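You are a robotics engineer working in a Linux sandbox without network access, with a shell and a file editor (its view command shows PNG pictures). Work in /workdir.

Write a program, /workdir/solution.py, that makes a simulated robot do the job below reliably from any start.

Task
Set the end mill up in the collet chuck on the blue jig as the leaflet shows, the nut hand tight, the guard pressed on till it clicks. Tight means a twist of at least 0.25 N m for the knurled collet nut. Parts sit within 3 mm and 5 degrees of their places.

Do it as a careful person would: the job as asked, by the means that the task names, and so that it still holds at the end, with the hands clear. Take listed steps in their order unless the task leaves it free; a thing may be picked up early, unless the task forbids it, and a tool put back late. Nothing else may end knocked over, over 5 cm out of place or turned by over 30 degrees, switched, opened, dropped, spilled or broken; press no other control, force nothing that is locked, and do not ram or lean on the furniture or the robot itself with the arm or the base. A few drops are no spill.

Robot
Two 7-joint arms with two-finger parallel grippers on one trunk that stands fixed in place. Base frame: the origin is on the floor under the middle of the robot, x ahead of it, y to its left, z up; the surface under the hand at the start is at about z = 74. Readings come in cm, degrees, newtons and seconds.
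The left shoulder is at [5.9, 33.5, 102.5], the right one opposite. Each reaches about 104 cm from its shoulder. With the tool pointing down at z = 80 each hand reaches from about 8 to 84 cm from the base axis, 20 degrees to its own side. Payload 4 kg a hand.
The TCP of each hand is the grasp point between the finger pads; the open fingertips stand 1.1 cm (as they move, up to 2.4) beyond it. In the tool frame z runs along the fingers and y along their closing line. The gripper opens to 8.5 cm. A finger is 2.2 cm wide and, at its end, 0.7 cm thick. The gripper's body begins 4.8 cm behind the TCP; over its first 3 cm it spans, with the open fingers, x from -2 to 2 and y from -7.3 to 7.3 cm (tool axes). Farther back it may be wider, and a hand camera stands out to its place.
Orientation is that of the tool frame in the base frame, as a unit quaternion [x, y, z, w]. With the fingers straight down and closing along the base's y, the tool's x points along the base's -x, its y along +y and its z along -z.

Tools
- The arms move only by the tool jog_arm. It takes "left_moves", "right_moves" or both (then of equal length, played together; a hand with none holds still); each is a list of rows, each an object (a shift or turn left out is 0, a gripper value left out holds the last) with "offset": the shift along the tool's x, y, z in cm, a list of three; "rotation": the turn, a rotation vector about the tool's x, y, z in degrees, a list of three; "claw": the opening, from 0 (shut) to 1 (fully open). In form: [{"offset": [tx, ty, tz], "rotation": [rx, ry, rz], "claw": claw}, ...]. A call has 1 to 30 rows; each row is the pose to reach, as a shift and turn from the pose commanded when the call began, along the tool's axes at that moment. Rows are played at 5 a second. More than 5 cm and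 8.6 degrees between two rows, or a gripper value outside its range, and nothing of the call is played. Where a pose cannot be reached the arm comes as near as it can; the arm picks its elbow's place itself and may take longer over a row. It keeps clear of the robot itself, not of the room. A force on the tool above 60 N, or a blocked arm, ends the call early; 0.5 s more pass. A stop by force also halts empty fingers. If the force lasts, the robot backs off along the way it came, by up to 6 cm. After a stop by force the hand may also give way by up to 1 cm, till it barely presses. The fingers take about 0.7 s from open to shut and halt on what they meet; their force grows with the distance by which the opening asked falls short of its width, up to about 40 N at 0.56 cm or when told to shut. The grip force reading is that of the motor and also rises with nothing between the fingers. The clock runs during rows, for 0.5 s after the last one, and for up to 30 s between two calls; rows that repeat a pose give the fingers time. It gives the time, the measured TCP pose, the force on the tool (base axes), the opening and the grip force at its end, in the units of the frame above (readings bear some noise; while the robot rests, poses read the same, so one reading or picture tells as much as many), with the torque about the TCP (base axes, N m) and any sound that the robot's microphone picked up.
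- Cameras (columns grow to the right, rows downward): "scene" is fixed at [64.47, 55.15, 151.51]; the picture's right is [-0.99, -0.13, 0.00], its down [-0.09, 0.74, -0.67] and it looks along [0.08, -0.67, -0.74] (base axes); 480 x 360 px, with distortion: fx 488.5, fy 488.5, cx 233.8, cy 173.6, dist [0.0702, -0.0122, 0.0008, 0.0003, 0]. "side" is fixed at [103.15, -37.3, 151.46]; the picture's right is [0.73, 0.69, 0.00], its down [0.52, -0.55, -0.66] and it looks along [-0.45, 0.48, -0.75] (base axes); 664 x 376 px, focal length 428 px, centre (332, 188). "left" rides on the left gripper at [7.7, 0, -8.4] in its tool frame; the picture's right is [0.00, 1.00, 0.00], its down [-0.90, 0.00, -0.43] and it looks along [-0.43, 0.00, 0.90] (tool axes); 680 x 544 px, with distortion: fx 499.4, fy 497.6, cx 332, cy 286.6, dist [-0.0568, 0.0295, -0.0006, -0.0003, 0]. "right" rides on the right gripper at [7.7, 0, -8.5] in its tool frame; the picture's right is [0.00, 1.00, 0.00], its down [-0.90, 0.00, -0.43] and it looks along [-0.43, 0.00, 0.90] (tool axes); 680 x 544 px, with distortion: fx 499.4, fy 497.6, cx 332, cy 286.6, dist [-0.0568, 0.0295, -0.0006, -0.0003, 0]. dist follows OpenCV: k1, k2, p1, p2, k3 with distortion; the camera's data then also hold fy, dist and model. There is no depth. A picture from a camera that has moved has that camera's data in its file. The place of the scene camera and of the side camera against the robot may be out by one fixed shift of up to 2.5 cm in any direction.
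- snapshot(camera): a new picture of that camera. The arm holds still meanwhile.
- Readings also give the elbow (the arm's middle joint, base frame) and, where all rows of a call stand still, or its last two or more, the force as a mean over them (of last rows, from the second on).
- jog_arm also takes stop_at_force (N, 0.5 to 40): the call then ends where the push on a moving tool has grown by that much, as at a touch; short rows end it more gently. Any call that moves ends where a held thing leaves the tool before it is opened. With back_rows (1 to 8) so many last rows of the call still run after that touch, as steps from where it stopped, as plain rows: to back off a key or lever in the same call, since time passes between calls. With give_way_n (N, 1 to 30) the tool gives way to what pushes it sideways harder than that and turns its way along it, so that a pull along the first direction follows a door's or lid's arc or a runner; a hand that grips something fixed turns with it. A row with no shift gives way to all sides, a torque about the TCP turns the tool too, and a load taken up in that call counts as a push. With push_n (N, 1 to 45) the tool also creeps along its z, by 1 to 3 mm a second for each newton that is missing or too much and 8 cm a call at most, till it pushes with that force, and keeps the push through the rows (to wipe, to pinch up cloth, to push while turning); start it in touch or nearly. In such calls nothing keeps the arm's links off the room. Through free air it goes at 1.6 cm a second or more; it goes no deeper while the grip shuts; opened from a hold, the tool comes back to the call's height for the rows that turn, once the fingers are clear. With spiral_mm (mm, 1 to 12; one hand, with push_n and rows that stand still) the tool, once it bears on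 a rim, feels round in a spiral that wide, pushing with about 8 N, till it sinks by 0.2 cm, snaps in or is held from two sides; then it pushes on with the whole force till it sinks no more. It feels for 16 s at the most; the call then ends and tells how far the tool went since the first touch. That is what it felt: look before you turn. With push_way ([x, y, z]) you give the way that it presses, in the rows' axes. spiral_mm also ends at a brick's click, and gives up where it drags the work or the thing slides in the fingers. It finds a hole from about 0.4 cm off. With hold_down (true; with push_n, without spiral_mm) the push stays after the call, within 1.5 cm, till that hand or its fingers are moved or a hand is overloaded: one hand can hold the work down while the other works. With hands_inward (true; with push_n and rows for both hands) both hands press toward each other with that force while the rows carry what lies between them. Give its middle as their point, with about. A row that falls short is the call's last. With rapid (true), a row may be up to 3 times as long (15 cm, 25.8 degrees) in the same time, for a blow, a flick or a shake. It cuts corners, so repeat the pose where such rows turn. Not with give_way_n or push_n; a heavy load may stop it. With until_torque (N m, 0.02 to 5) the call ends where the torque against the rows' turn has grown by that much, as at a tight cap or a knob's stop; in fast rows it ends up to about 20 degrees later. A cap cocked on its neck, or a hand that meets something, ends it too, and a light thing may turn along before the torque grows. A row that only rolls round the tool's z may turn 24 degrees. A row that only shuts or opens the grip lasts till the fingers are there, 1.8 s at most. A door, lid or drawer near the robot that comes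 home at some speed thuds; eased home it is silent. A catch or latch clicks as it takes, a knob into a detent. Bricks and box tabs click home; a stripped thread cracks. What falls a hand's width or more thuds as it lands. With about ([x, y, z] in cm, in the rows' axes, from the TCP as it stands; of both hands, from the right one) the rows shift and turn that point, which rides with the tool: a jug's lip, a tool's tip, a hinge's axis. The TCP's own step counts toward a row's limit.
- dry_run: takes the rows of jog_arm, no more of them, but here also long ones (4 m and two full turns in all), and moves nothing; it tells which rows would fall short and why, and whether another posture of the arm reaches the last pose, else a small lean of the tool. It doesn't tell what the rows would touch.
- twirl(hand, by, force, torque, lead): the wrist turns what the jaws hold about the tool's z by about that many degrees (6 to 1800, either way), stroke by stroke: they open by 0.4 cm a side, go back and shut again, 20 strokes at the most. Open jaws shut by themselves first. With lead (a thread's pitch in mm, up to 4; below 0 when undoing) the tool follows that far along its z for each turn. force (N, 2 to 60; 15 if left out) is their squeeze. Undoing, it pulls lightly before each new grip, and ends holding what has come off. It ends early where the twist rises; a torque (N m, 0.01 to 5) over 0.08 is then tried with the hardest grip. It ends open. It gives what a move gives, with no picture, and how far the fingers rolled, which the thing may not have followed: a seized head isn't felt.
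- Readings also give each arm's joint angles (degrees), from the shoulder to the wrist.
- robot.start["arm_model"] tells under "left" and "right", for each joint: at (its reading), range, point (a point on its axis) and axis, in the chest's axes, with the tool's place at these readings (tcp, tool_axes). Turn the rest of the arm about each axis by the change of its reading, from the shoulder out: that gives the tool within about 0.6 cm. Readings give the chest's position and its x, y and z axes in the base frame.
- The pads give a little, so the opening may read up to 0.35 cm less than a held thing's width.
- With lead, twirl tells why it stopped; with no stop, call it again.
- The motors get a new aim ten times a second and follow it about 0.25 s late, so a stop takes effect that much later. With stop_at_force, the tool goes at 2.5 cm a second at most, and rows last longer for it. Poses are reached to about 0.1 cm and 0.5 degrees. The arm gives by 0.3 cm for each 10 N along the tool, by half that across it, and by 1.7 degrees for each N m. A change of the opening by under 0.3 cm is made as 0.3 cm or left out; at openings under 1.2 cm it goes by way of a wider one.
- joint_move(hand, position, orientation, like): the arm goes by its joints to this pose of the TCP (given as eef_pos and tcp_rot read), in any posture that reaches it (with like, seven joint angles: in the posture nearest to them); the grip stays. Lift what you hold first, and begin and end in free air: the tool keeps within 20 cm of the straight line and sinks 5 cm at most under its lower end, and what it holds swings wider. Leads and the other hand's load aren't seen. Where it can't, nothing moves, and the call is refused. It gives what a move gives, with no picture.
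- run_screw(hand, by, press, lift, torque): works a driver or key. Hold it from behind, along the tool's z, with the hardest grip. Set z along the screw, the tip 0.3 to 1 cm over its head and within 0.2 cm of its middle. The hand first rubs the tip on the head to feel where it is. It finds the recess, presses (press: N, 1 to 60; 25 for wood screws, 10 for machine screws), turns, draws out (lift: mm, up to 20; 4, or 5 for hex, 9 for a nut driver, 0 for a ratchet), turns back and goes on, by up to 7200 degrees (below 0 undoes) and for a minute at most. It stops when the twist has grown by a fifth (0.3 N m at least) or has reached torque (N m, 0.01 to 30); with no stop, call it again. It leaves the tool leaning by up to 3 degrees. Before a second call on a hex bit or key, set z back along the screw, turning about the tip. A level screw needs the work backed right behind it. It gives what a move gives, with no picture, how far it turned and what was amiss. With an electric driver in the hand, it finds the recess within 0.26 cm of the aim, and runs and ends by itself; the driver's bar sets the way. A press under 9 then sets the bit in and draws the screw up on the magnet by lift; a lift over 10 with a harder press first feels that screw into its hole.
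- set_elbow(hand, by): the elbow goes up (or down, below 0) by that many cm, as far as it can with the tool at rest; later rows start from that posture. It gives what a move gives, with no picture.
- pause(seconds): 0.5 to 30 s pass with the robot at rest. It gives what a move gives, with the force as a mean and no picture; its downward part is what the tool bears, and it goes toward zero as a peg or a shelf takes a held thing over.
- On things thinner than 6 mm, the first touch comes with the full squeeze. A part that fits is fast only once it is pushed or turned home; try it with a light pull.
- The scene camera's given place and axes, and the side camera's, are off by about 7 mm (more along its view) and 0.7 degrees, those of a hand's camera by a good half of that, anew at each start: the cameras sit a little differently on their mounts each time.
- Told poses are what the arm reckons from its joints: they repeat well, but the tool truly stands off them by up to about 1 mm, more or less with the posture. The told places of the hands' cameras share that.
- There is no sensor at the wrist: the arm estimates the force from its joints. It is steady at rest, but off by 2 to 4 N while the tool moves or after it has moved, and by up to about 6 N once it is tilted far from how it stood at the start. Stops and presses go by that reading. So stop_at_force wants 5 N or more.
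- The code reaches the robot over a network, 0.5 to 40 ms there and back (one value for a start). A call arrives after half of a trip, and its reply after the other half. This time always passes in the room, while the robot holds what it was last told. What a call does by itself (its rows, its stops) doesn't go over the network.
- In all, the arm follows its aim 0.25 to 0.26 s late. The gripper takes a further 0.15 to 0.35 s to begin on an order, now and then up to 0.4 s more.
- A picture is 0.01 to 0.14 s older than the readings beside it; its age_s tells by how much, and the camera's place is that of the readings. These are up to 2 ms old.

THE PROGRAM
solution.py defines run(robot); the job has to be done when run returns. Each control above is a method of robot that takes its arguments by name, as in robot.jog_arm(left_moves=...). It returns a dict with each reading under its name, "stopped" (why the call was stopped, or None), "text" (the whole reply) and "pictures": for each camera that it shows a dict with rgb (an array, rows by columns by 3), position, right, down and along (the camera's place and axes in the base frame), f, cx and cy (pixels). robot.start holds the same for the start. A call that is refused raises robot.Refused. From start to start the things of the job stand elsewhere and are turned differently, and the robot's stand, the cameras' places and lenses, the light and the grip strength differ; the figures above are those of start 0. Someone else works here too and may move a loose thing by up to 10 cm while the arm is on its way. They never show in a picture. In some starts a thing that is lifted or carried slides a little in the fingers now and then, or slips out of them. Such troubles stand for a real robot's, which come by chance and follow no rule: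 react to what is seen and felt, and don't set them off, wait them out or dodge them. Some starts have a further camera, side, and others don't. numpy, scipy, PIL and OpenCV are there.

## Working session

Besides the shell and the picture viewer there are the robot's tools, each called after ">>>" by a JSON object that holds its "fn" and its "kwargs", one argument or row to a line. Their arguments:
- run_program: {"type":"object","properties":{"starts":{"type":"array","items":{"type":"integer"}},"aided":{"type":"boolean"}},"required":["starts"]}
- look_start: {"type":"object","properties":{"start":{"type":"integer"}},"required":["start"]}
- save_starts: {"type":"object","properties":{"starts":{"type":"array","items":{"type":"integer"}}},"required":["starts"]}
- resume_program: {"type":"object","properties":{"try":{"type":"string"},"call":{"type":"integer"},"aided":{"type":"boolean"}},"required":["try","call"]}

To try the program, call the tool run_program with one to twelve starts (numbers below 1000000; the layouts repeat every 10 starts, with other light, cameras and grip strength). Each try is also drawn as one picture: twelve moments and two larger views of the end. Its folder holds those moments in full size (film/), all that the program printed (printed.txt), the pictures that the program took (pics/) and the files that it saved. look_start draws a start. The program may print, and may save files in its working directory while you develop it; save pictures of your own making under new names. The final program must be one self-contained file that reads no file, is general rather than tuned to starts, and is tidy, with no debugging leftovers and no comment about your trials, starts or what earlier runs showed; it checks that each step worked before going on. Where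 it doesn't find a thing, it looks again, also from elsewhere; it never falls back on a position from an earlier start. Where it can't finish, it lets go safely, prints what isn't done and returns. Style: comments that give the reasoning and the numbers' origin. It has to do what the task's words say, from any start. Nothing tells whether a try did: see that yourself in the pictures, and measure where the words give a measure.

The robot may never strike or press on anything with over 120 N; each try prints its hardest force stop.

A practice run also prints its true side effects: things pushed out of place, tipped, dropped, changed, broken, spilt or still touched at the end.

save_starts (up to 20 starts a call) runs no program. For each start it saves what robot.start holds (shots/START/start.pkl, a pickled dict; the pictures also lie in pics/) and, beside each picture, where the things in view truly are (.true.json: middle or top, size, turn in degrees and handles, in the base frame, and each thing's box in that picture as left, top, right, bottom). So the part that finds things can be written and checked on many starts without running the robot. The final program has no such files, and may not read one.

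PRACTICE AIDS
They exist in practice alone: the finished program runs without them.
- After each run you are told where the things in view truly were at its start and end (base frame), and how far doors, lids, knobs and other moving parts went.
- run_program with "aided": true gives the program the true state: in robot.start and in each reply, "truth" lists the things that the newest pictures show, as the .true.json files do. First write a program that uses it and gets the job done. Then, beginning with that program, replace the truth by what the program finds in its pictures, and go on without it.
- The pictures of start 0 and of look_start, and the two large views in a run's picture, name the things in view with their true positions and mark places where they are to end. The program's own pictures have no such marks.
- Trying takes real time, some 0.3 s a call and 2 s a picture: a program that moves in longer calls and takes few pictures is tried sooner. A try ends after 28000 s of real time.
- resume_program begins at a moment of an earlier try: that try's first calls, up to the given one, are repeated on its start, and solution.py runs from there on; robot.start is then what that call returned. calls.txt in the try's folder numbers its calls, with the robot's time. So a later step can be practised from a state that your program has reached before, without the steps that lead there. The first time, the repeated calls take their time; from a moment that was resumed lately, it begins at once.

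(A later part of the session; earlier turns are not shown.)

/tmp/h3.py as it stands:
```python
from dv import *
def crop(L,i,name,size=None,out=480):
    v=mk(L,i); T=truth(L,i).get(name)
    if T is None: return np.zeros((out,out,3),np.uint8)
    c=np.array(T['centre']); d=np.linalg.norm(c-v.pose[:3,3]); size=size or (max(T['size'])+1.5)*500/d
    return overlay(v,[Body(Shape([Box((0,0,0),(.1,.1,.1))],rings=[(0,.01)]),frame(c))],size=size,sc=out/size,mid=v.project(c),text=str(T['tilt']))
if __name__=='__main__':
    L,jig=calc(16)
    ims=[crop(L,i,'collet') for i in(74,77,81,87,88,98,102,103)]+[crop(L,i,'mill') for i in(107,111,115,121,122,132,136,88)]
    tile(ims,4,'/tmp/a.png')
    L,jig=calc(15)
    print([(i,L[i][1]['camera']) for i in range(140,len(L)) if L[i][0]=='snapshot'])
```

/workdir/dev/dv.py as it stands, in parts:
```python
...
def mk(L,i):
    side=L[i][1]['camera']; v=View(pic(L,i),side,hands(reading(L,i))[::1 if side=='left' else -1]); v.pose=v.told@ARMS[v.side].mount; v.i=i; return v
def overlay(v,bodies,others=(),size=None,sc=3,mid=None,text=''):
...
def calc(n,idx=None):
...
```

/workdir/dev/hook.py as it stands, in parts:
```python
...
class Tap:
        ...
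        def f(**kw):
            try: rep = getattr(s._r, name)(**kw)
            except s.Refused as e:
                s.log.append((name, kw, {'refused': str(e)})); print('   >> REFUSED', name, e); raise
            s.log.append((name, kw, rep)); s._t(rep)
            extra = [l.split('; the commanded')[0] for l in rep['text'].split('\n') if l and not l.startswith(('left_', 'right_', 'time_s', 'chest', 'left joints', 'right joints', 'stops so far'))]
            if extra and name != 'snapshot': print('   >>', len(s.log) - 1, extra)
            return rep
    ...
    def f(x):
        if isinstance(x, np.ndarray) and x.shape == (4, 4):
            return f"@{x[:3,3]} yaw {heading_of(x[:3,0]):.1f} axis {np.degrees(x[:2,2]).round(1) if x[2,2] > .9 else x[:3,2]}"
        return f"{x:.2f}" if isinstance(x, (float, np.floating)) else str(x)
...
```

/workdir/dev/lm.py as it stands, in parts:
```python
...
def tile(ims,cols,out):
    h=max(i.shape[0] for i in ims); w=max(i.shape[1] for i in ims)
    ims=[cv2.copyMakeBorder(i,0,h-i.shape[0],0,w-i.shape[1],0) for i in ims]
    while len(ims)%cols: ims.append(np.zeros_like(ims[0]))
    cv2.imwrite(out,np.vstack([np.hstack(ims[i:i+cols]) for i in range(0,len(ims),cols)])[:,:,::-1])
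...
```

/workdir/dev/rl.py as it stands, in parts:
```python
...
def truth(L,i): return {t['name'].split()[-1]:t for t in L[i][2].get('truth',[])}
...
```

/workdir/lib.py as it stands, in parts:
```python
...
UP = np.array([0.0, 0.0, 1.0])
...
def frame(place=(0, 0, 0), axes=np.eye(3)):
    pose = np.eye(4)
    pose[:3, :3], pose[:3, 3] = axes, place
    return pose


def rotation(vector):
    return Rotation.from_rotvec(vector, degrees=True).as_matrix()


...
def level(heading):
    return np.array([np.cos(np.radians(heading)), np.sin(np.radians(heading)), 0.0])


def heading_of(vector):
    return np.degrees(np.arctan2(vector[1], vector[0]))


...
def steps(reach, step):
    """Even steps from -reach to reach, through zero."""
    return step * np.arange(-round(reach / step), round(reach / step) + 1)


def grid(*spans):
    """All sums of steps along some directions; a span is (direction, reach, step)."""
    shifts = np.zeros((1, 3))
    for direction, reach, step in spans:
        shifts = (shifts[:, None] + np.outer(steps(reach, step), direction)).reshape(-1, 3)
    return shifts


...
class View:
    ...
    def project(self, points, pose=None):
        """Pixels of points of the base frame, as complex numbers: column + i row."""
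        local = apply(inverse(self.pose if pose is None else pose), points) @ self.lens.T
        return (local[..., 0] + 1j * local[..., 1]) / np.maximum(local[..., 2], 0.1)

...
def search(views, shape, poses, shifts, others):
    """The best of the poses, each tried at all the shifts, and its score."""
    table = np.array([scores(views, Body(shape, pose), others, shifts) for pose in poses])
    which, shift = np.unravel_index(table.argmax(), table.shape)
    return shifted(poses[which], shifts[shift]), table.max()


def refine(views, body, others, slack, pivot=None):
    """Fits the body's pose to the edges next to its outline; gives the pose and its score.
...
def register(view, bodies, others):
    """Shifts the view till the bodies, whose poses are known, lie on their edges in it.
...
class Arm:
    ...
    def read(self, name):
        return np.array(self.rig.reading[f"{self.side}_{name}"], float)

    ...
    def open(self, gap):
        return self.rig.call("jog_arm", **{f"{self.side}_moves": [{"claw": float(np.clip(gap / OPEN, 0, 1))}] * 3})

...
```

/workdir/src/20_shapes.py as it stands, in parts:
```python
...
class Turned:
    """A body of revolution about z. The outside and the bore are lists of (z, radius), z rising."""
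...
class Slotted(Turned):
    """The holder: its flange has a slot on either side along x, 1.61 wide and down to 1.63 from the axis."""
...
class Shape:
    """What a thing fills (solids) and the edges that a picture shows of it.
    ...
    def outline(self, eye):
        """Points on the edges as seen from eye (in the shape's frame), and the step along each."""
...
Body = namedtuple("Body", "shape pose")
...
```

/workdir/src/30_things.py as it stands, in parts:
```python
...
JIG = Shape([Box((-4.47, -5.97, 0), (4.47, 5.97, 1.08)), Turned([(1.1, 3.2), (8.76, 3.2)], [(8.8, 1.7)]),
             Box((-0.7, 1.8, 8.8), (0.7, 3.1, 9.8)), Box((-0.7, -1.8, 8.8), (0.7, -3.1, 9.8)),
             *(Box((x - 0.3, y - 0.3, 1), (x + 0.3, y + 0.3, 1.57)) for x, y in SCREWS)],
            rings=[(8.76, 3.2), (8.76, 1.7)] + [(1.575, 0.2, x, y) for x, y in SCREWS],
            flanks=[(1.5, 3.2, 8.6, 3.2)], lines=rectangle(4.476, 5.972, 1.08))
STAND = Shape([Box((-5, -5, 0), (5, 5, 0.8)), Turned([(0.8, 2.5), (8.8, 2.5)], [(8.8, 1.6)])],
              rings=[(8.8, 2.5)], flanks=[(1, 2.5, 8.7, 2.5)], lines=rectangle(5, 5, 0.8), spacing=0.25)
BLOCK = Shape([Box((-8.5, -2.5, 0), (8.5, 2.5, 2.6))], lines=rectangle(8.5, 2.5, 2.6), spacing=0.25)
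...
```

View /tmp/a.png

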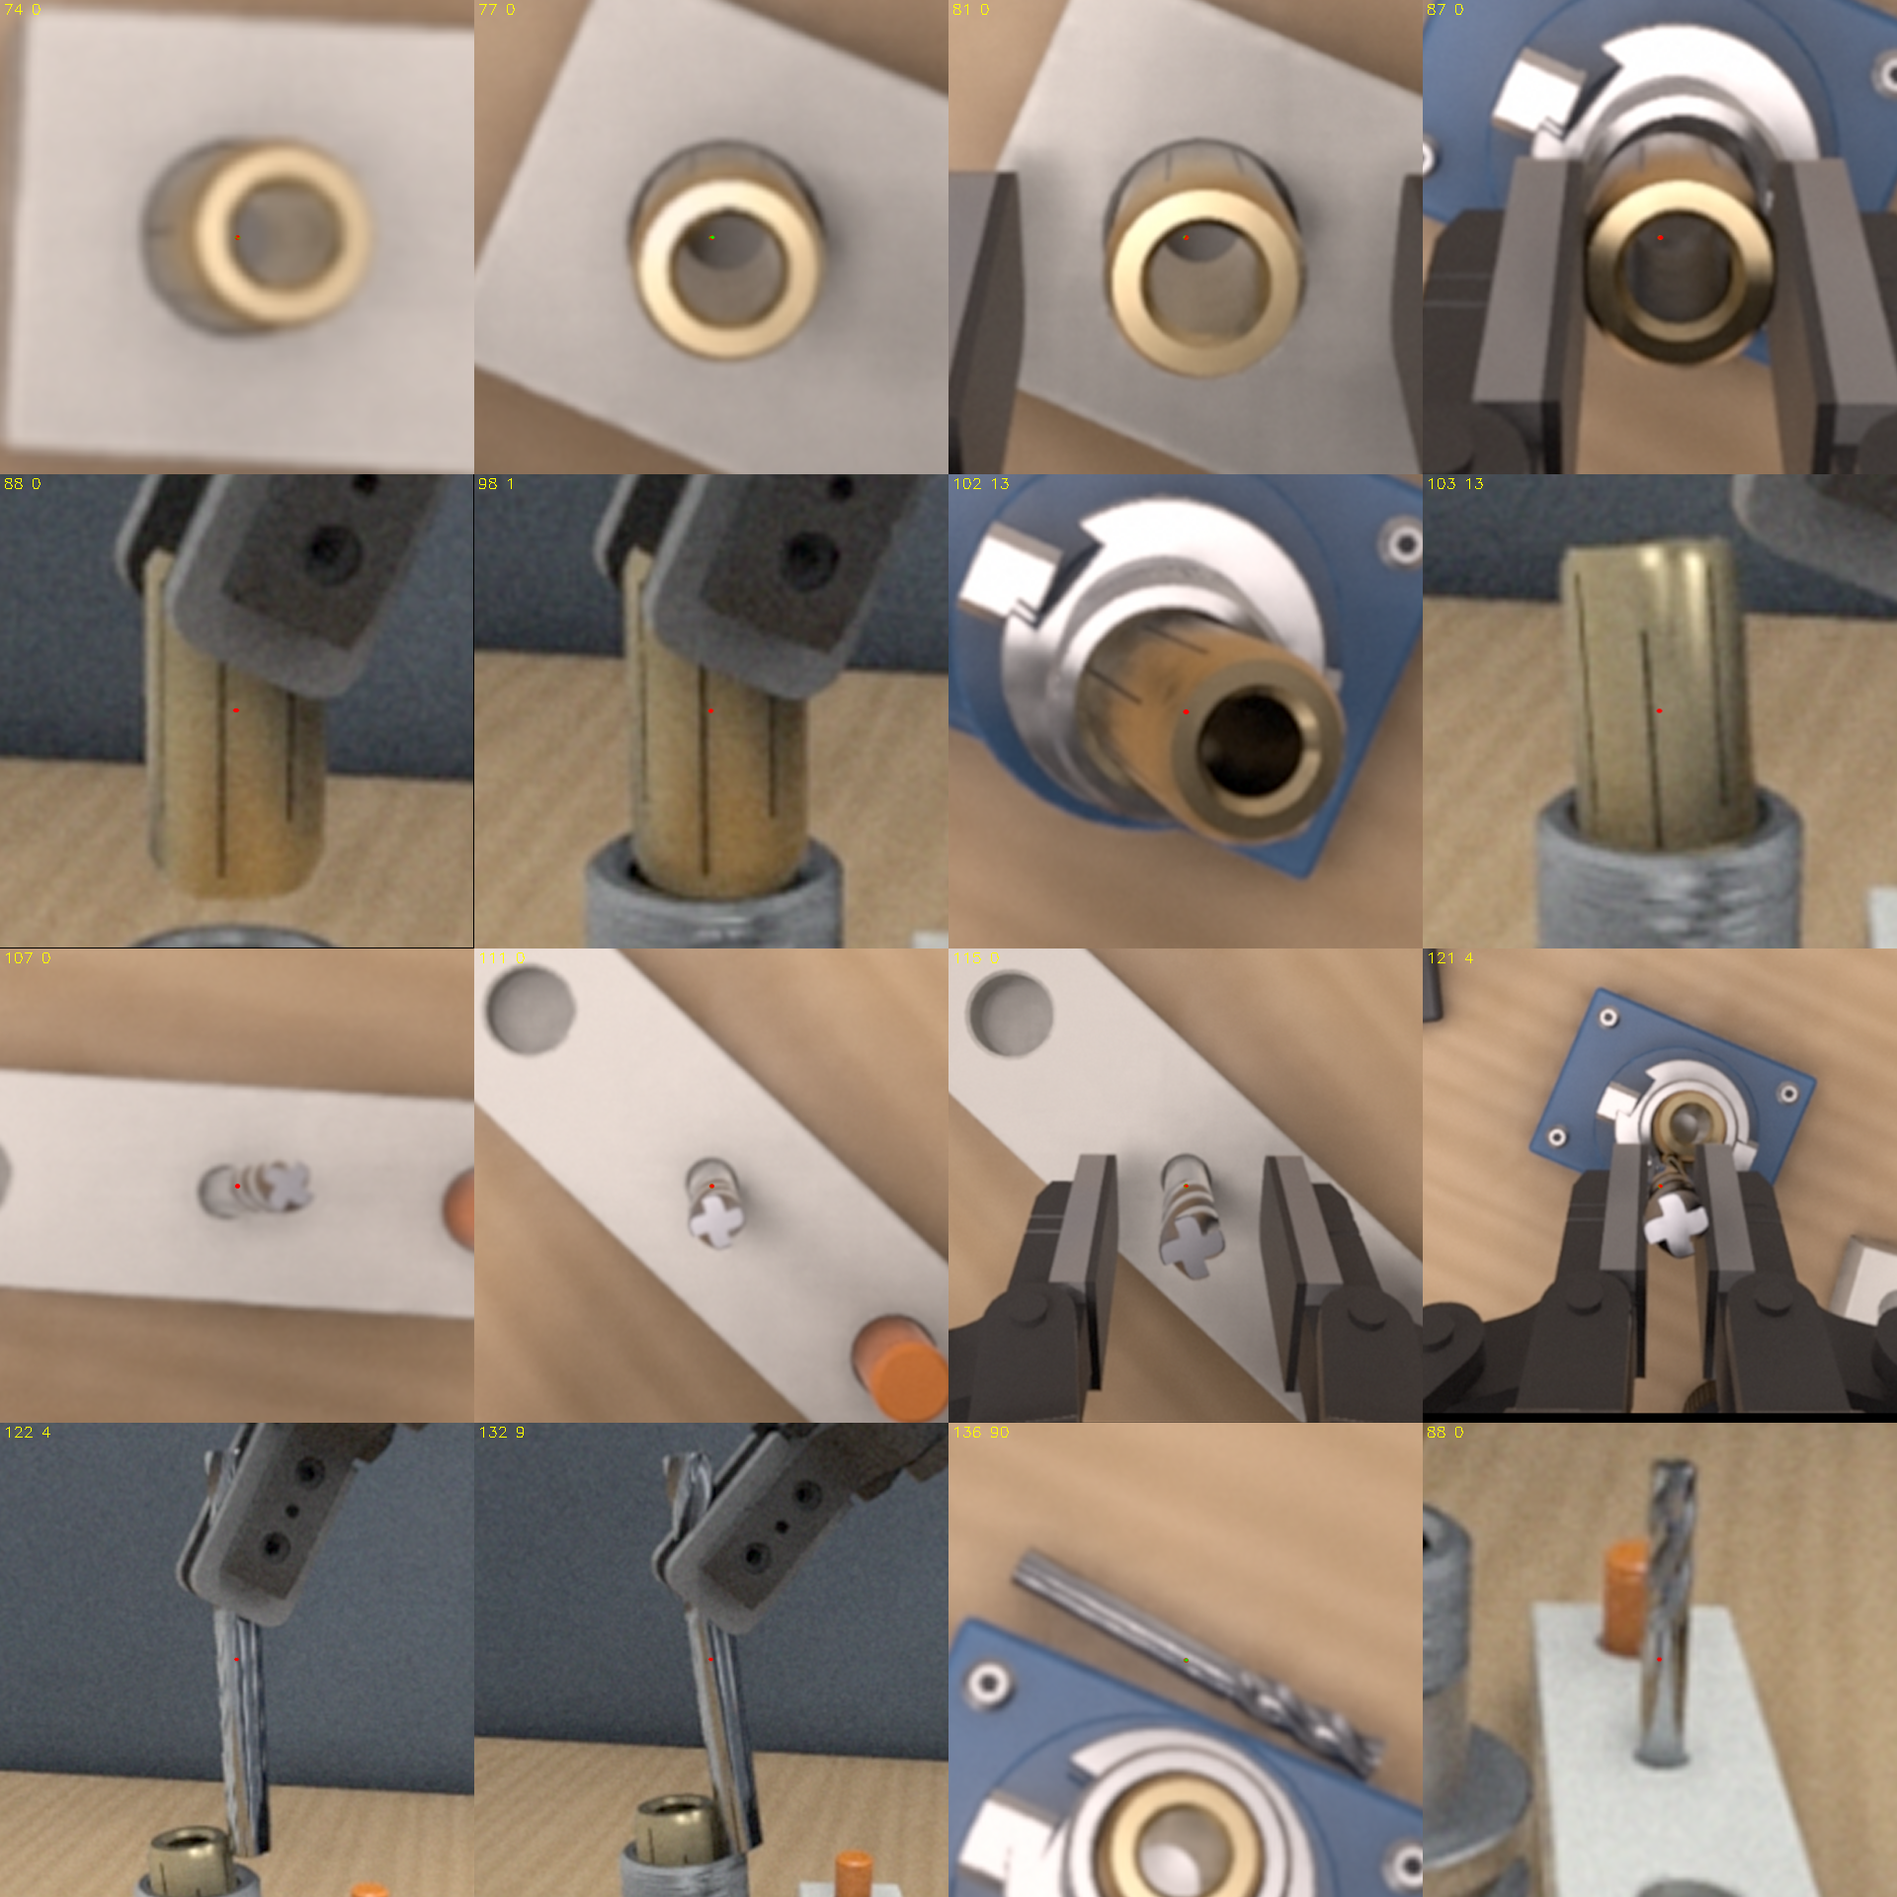

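```bash
cd /workdir && cat > /tmp/h4.py <<'E'
exec(open('/tmp/h3.py').read().split("if __name")[0])
L,jig=calc(15)
ims=[crop(L,i,'nut') for i in(146,150,152,155,162,163,166,171)]+[crop(L,i,'guard') for i in(177,181,183,186,193,194,197,202)]
tile(ims,4,'/tmp/a.png')
E
./py /tmp/h4.py
```

```text
(no output)
```

View /tmp/a.png

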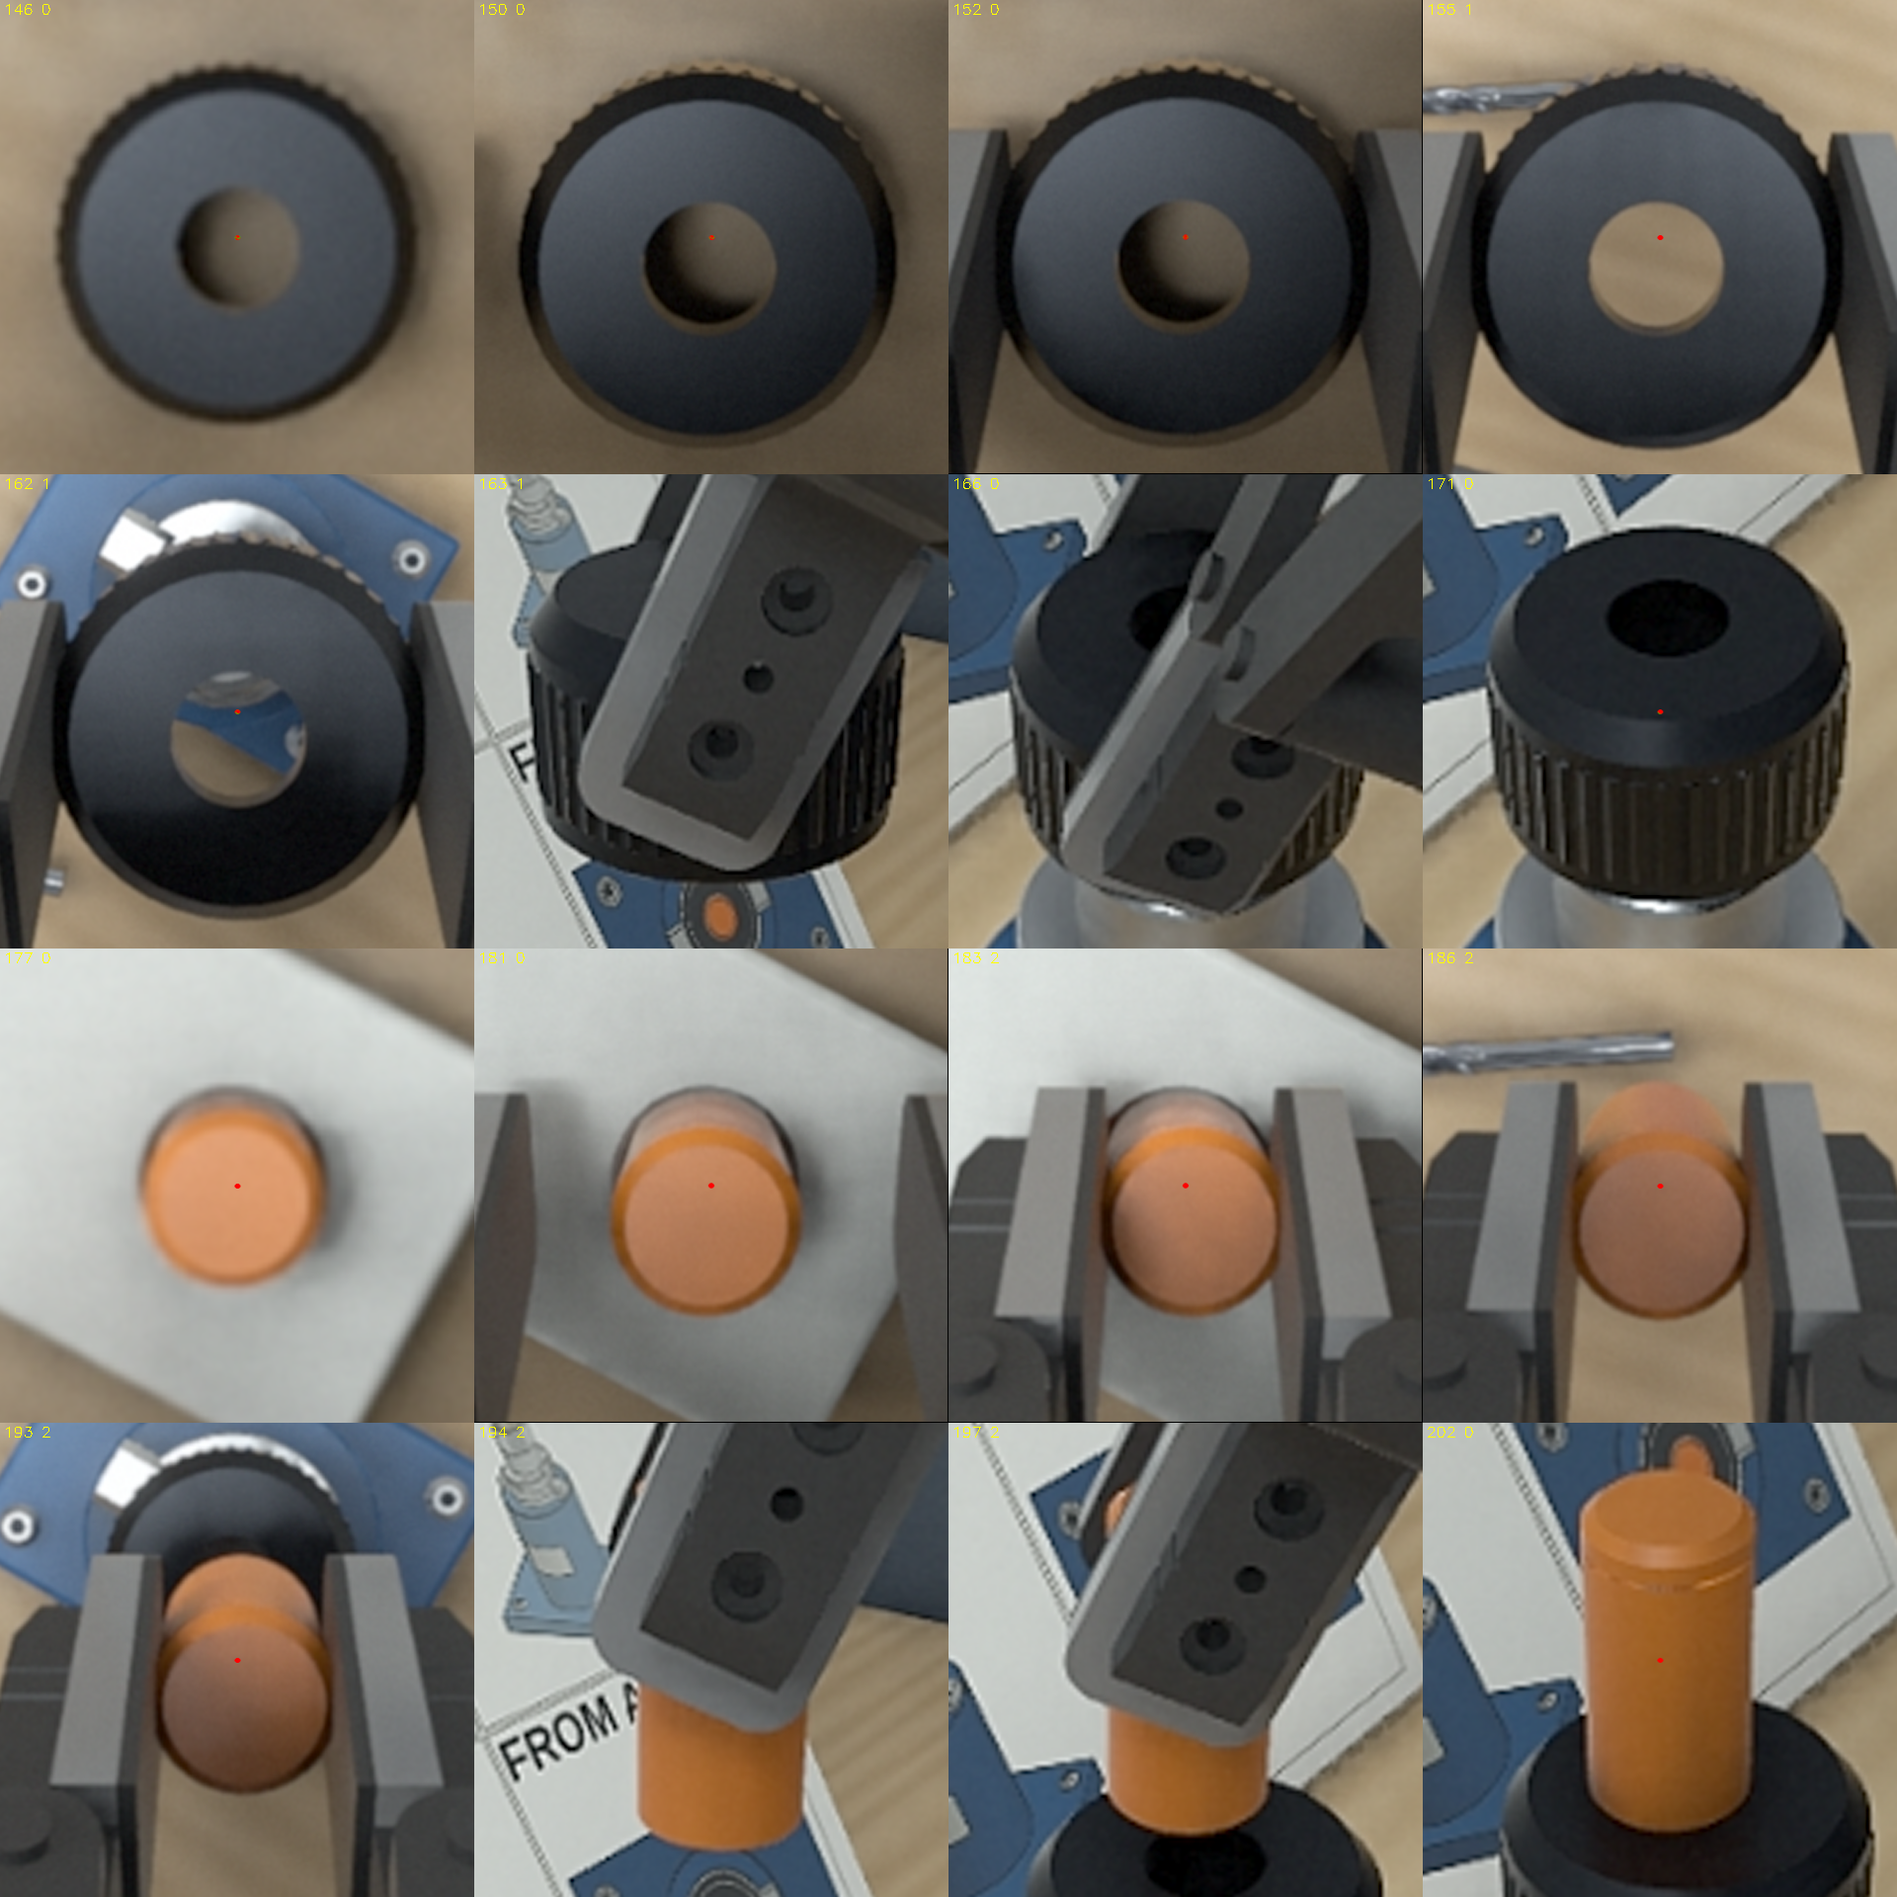

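```bash
cd /workdir && cat > dev/tune.py <<'E'
from dv import *
def strength(v,body,others):
    P,n,l=v.outline(body,others); px=v.project(P); w=[px.imag,px.real]
    s=np.sqrt(np.maximum(0,map_coordinates(v.contrast,w,order=1)+(map_coordinates(v.doubled,w,order=1)*np.conj(n)**2).real))
    k=6*np.sqrt(np.median(v.contrast)); 
    return (s/(s+k))@l,l.sum()
def tune(build,q,groups,rounds=2,slack=[.1,.1,.1,1,1,3]):
    q=dict(q)
    for r in range(rounds):
        for g in groups:
            g[1],sc=refine(g[0],Body(build(**q),g[1]),g[2],g[3] if len(g)>3 else slack)
            print('   ',[v.i for v in g[0]],g[1][:3,3],np.degrees(g[1][:2,2]).round(1),round(heading_of(g[1][:3,0]),1),round(sc,2))
        for k in q:
            ds=steps(.12 if r==0 else .06,.02); f=[]
            for d in ds:
                sh=build(**{**q,k:q[k]+d}); a=np.sum([strength(v,Body(sh,g[1]),g[2]) for g in groups for v in g[0]],0); f.append(a[0]/a[1])
            q[k]=round(q[k]+ds[np.argmax(f)],3)
        print(q)
    return q
def group(L,jig,idx,name,shape,others=(),reg=True):
    V=[mk(L,i) for i in idx]; T=[truth(L,i).get(name) for i in idx]; T=[t for t in T if t][0]; O=[Body(JIG,jig),*others]
    if reg: [register(v,O[:1],[]) for v in V]
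    pose=frame(np.r_[T['centre'][:2],T['foot_top_z'][1]],rotation(T['yaw']*UP))
    pose,sc=search(V,shape,[pose],grid((level(0),.3,.05),(level(90),.3,.05),(UP,.2,.05)),O)
    return [V,pose,O]
def show(build,q,groups,cols=4,out=480,skip=()):
    ims=[]
    for g in groups:
        for v in g[0]:
            if v.i in skip: continue
            b=Body(build(**q),g[1]); p=v.project(v.outline(b,g[2])[0])
            if len(p): size=max(np.ptp(p.real),np.ptp(p.imag))+20; ims.append(overlay(v,[b],g[2],size=size,sc=out/size))
    tile(ims,cols,'/tmp/a.png')
E
cat > /tmp/t1.py <<'E'
from tune import *
def build(rt,rc,zb,rb,zth,rn,zf,zg,rf,ze,re,w,fl,rs):
    return Shape([Turned([(zf,1.45),(-.1,1.5),(0,rt)],[(-.15,rb),(0,rc)]),Slotted([(zg,rf),(zf,rf)]),Turned([(ze,re),(zg,1.6)]),Turned([(-12.3,rs),(ze,rs)])],
      rings=[(0,rt),(0,rc),(zb,rb),(zth,1.5),(zf,rn),(zf,rf),(zg,rf),(ze,re)],
      flanks=[(zf+.1,rn,zth,rn),(zth,1.5,-.1,1.5),(ze,re,zg,1.6),(-12.2,rs,ze-.2,rs)],
      lines=[e for x,y in itertools.product((-1,1),(-w,w)) for e in([(fl*x,y,zf),(2.15*x,y,zf)],[(fl*x,y,zf),(fl*x,0,zf)],[(fl*x,y,zf),(fl*x,y,zg)],[(2.15*x,y,zg+.6),(2.15*x,y,zg)],[(2.15*x,y,zf),(2.15*x,y,zf-.6)])],spacing=.1)
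q=dict(rt=1.4,rc=1.17,zb=-.15,rb=1.02,zth=-1.6,rn=1.45,zf=-3.15,zg=-5.15,rf=2.3,ze=-10.2,re=.88,w=.805,fl=1.63,rs=.5)
L,jig=calc(16); S=Body(STAND,frame((74.9,21.2,74),rotation(-61*UP)))
G=[group(L,jig,(59,60),'holder',build(**q)),group(L,jig,(68,69,88),'holder',build(**q)),group(L,jig,(38,46,49,53),'holder',build(**q),[S],False)]
L,jig=calc(15); print([(i,L[i][1]['camera'],truth(L,i).get('holder',{}).get('foot_top_z')) for i in range(50,82) if L[i][0]=='snapshot'])
q=tune(build,q,G); show(build,q,G,3,640,(59,46,49))
E
time ./py /tmp/t1.py
```

```text
[(50, 'left', [75.7, 88.0]), (53, 'left', [75.7, 88.0]), (55, 'left', [75.7, 88.0]), (57, 'left', [75.7, 88.0]), (59, 'left', [75.7, 88.0]), (62, 'left', [87.7, 100.1]), (66, 'right', [87.7, 100.1]), (69, 'left', [84.4, 96.8]), (70, 'right', [84.4, 96.8]), (72, 'left', [75.7, 88.0]), (73, 'right', [75.7, 88.0]), (77, 'left', [75.7, 88.0]), (78, 'right', [75.7, 88.0]), (81, 'right', [75.7, 88.0])]
    [59, 60] [72.97  1.75 97.43] [-0.6  0.1] -104.0 0.67
    [68, 69, 88] [73.09  1.76 88.77] [-0.2 -0.3] -104.3 0.68
    [38, 46, 49, 53] [74.87 21.12 88.03] [ 0.1 -0.4] -25.8 0.72
{'rt': np.float64(1.38), 'rc': np.float64(1.17), 'zb': np.float64(-0.03), 'rb': np.float64(1.14), 'zth': np.float64(-1.58), 'rn': np.float64(1.33), 'zf': np.float64(-3.17), 'zg': np.float64(-5.09), 'rf': np.float64(2.3), 'ze': np.float64(-10.32), 're': np.float64(0.88), 'w': np.float64(0.825), 'fl': np.float64(1.73), 'rs': np.float64(0.44)}
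    [59, 60] [72.99  1.74 97.49] [-0.5 -0.9] -103.6 0.74
    [68, 69, 88] [73.09  1.76 88.8 ] [ 0.1 -0.5] -103.8 0.69
    [38, 46, 49, 53] [74.87 21.12 88.05] [ 0.  -0.4] -25.2 0.76
{'rt': np.float64(1.38), 'rc': np.float64(1.15), 'zb': np.float64(0.03), 'rb': np.float64(1.16), 'zth': np.float64(-1.62), 'rn': np.float64(1.27), 'zf': np.float64(-3.21), 'zg': np.float64(-5.15), 'rf': np.float64(2.28), 'ze': np.float64(-10.38), 're': np.float64(0.88), 'w': np.float64(0.805), 'fl': np.float64(1.73), 'rs': np.float64(0.44)}
real	0m27.601s
user	0m27.337s
sys	0m0.283s
```

View /tmp/a.png

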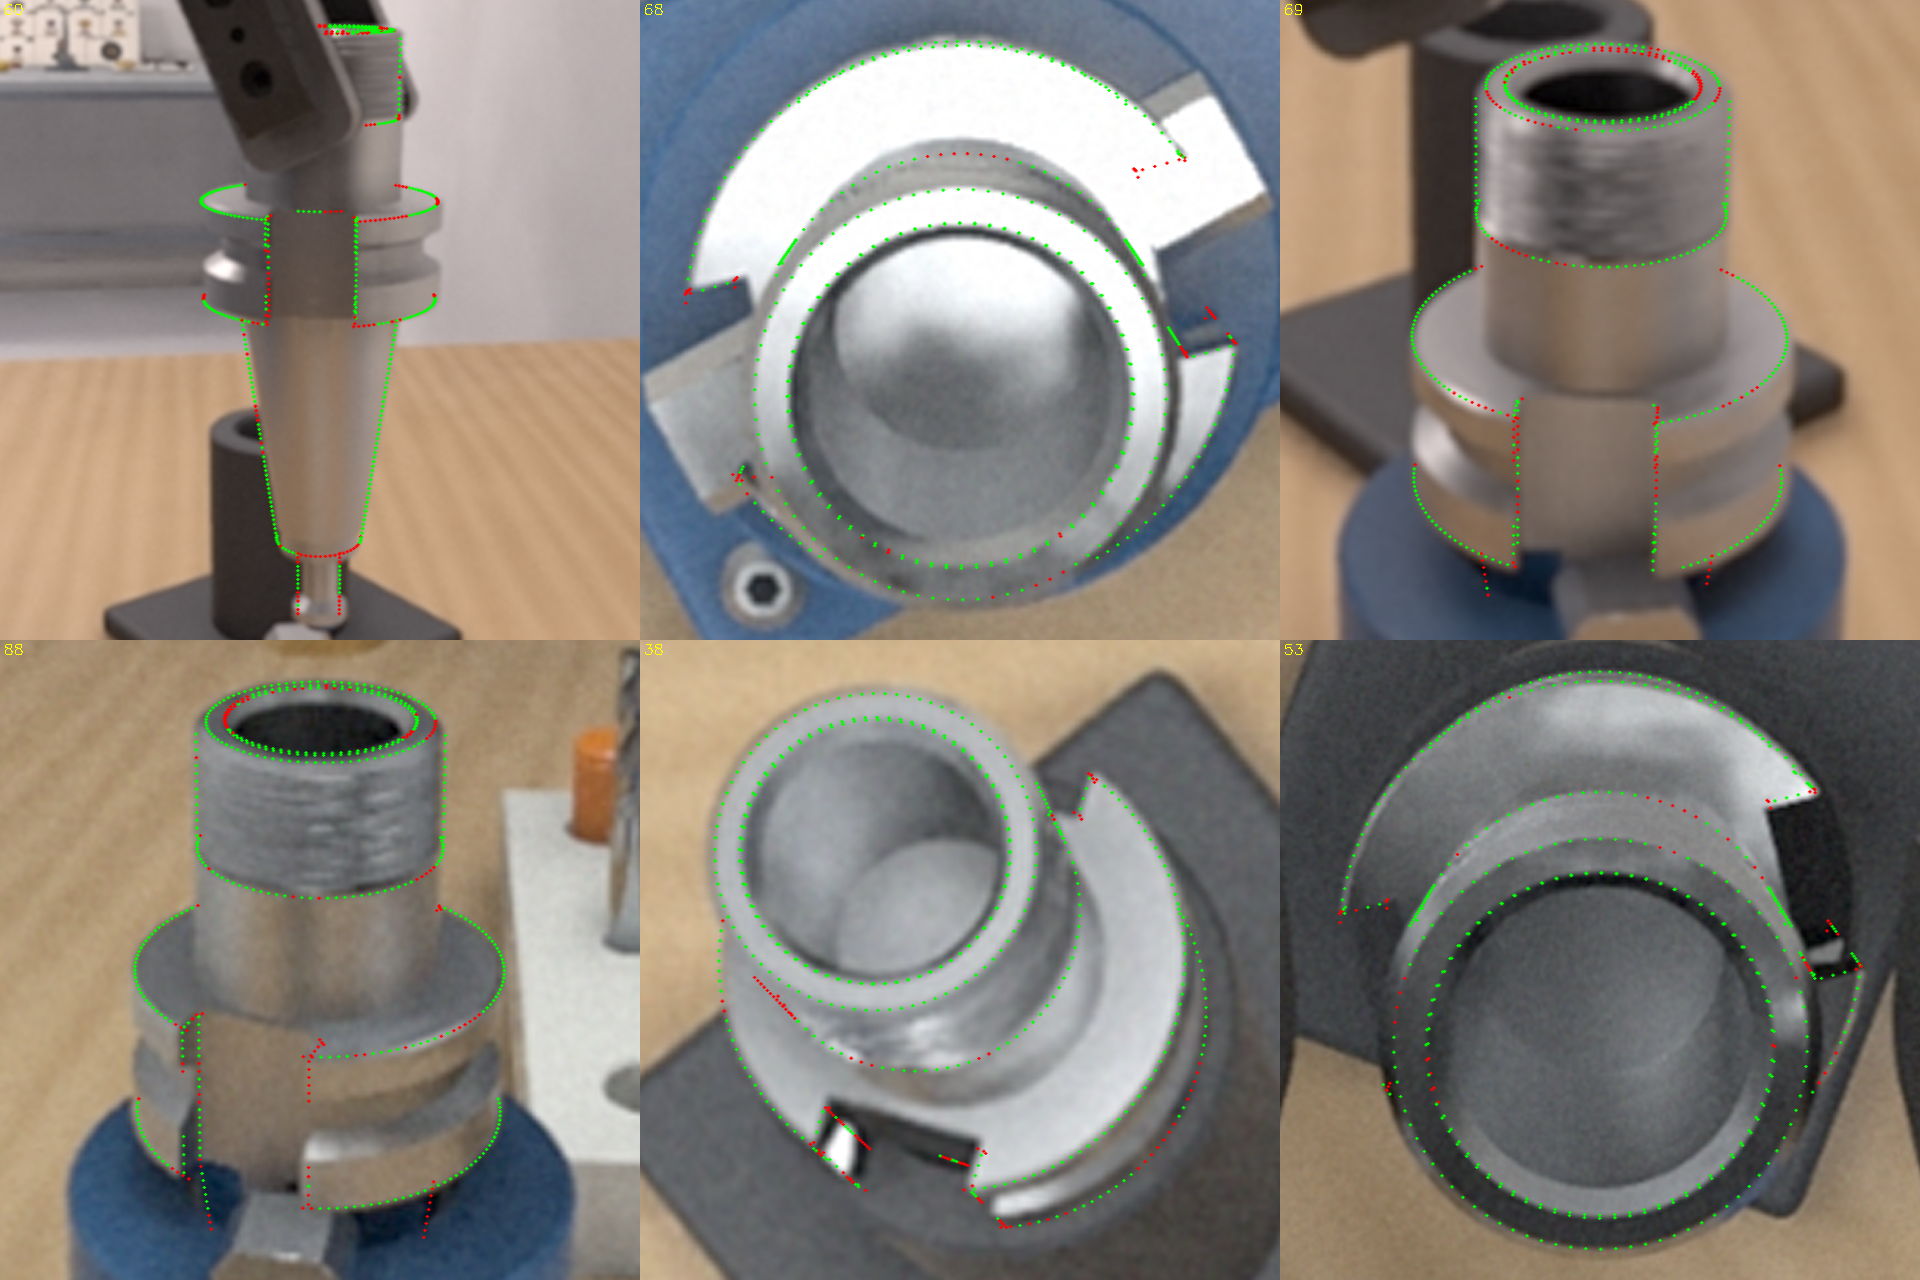

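```bash
cd /workdir && sed -i 's|f.append(a\[0\]/a\[1\])|f.append(a[0]-.2*a[1])|; s|q\[k\]=round(q\[k\]+ds\[np.argmax(f)\],3)|q[k]=float(round(q[k]+ds[np.argmax(f)],3))|' dev/tune.py && cat > /tmp/t2.py <<'E'
from tune import *
def collet(rt,rc,zb,rb,r,ze,re):
    return Shape([Turned([(-3.8,re),(ze,r),(-.1,r),(0,rt)],[(zb,rb),(0,rc)])],rings=[(0,rt),(0,rc),(zb,rb),(-3.8,re)],flanks=[(ze,r,-.1,r)],spacing=.08)
q=dict(rt=.92,rc=.62,zb=-.12,rb=.52,r=1.,ze=-3.6,re=.9)
L,jig=calc(16); B=Body(BLOCK,frame((69.5,-17.4,74),rotation(-83*UP)))
G=[group(L,jig,(87,88),'collet',collet(**q)),group(L,jig,(90,91),'collet',collet(**q)),group(L,jig,(74,77,81),'collet',collet(**q),[B],False)]
q=tune(collet,q,G); show(collet,q,G,4,480); import shutil; shutil.copy('/tmp/a.png','/tmp/a1.png')
def nut(rt,rh,zc,r,zl,rl,rk):
    return Shape([Turned([(-2.6,rl),(zl,rk),(zc,r),(0,rt)],[(-.3,1.5),(-.29,rh)])],rings=[(0,rt),(0,rh),(zc,r),(-2.6,rl)],flanks=[(zl,rk,zc-.1,rk)],spacing=.12)
q=dict(rt=1.78,rh=.7,zc=-.45,r=2.05,zl=-2.3,rl=1.95,rk=2.08)
L,jig=calc(15)
G=[group(L,jig,(146,148,150),'nut',nut(**q),[],False),group(L,jig,(162,163),'nut',nut(**q)),group(L,jig,(170,171),'nut',nut(**q))]
q=tune(nut,q,G); show(nut,q,G,4,480); shutil.copy('/tmp/a.png','/tmp/a2.png')
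def guard(rt,zc,r,zl,rl):
    return Shape([Turned([(zl,rl),(zc,r),(0,rt)])],rings=[(0,rt),(zc,r),(zl,rl)],flanks=[(zl,r,zc,r)],spacing=.08)
q=dict(rt=.76,zc=-.2,r=.9,zl=-3.6,rl=.9)
T=truth(L,177)['block']; B=Body(BLOCK,frame(np.r_[T['centre'][:2],74],rotation(T['yaw']*UP)))
G=[group(L,jig,(177,179,181),'guard',guard(**q),[B],False),group(L,jig,(193,194),'guard',guard(**q)),group(L,jig,(201,202),'guard',guard(**q))]
q=tune(guard,q,G); show(guard,q,G,4,480)
cv2.imwrite('/tmp/a.png',cv2.resize(np.vstack([cv2.imread(f'/tmp/a{k}.png') for k in('1','2','')]),None,fx=.7,fy=.7,interpolation=cv2.INTER_AREA))
E
time ./py /tmp/t2.py
```

```text
    [87, 88] [73.03  1.91 93.8 ] [-1.1 -0.5] -90.0 0.75
    [90, 91] [72.99  2.04 94.29] [-0.5 -1. ] -90.0 0.7
    [74, 77, 81] [ 68.68 -11.72  79.12] [-0.3 -0. ] -83.0 0.86
{'rt': 0.9, 'rc': 0.64, 'zb': -0.14, 'rb': 0.64, 'r': 0.9, 'ze': -3.72, 're': 0.96}
    [87, 88] [73.03  1.9  93.8 ] [-0.7  0.1] -90.0 0.7
    [90, 91] [72.99  2.04 94.29] [ 0.3 -0.2] -90.0 0.68
    [74, 77, 81] [ 68.67 -11.72  79.05] [-0.3  0.1] -83.0 0.92
{'rt': 0.9, 'rc': 0.64, 'zb': -0.08, 'rb': 0.66, 'r': 0.9, 'ze': -3.76, 're': 0.98}
    [146, 148, 150] [ 62.09 -22.68  76.84] [ 0.9 -0.9] -81.0 0.92
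    [162, 163] [73.04  1.77 98.17] [1.5 1.8] -52.0 0.78
    [170, 171] [72.94  1.94 89.88] [0.7 0.8] -52.0 0.81
{'rt': 1.78, 'rh': 0.7, 'zc': -0.41, 'r': 2.07, 'zl': -2.28, 'rl': 2.07, 'rk': 2.06}
    [146, 148, 150] [ 62.07 -22.67  76.73] [ 0.4 -0.7] -81.0 0.91
    [162, 163] [73.03  1.76 98.13] [0.4 1.4] -52.0 0.83
    [170, 171] [72.94  1.94 89.88] [0.1 0.8] -52.0 0.83
{'rt': 1.78, 'rh': 0.72, 'zc': -0.39, 'r': 2.07, 'zl': -2.34, 'rl': 2.13, 'rk': 2.1}
    [177, 179, 181] [ 69.03 -25.36  78.99] [-0.8 -0.2] -98.0 0.88
    [193, 194] [72.95  1.75 99.01] [-2.1 -1.6] -86.0 0.8
    [201, 202] [73.13  1.98 93.5 ] [-0.3 -0.4] -84.0 0.81
{'rt': 0.86, 'zc': -0.16, 'r': 0.9, 'zl': -3.64, 'rl': 0.92}
    [177, 179, 181] [ 69.09 -25.34  79.14] [0.3 0.3] -98.0 0.9
    [193, 194] [72.97  1.76 99.05] [-1.6 -1.3] -86.0 0.74
    [201, 202] [73.12  1.99 93.54] [-0.7  0. ] -84.0 0.75
{'rt': 0.88, 'zc': -0.14, 'r': 0.9, 'zl': -3.68, 'rl': 0.92}
real	0m21.150s
user	0m20.975s
sys	0m0.316s
```

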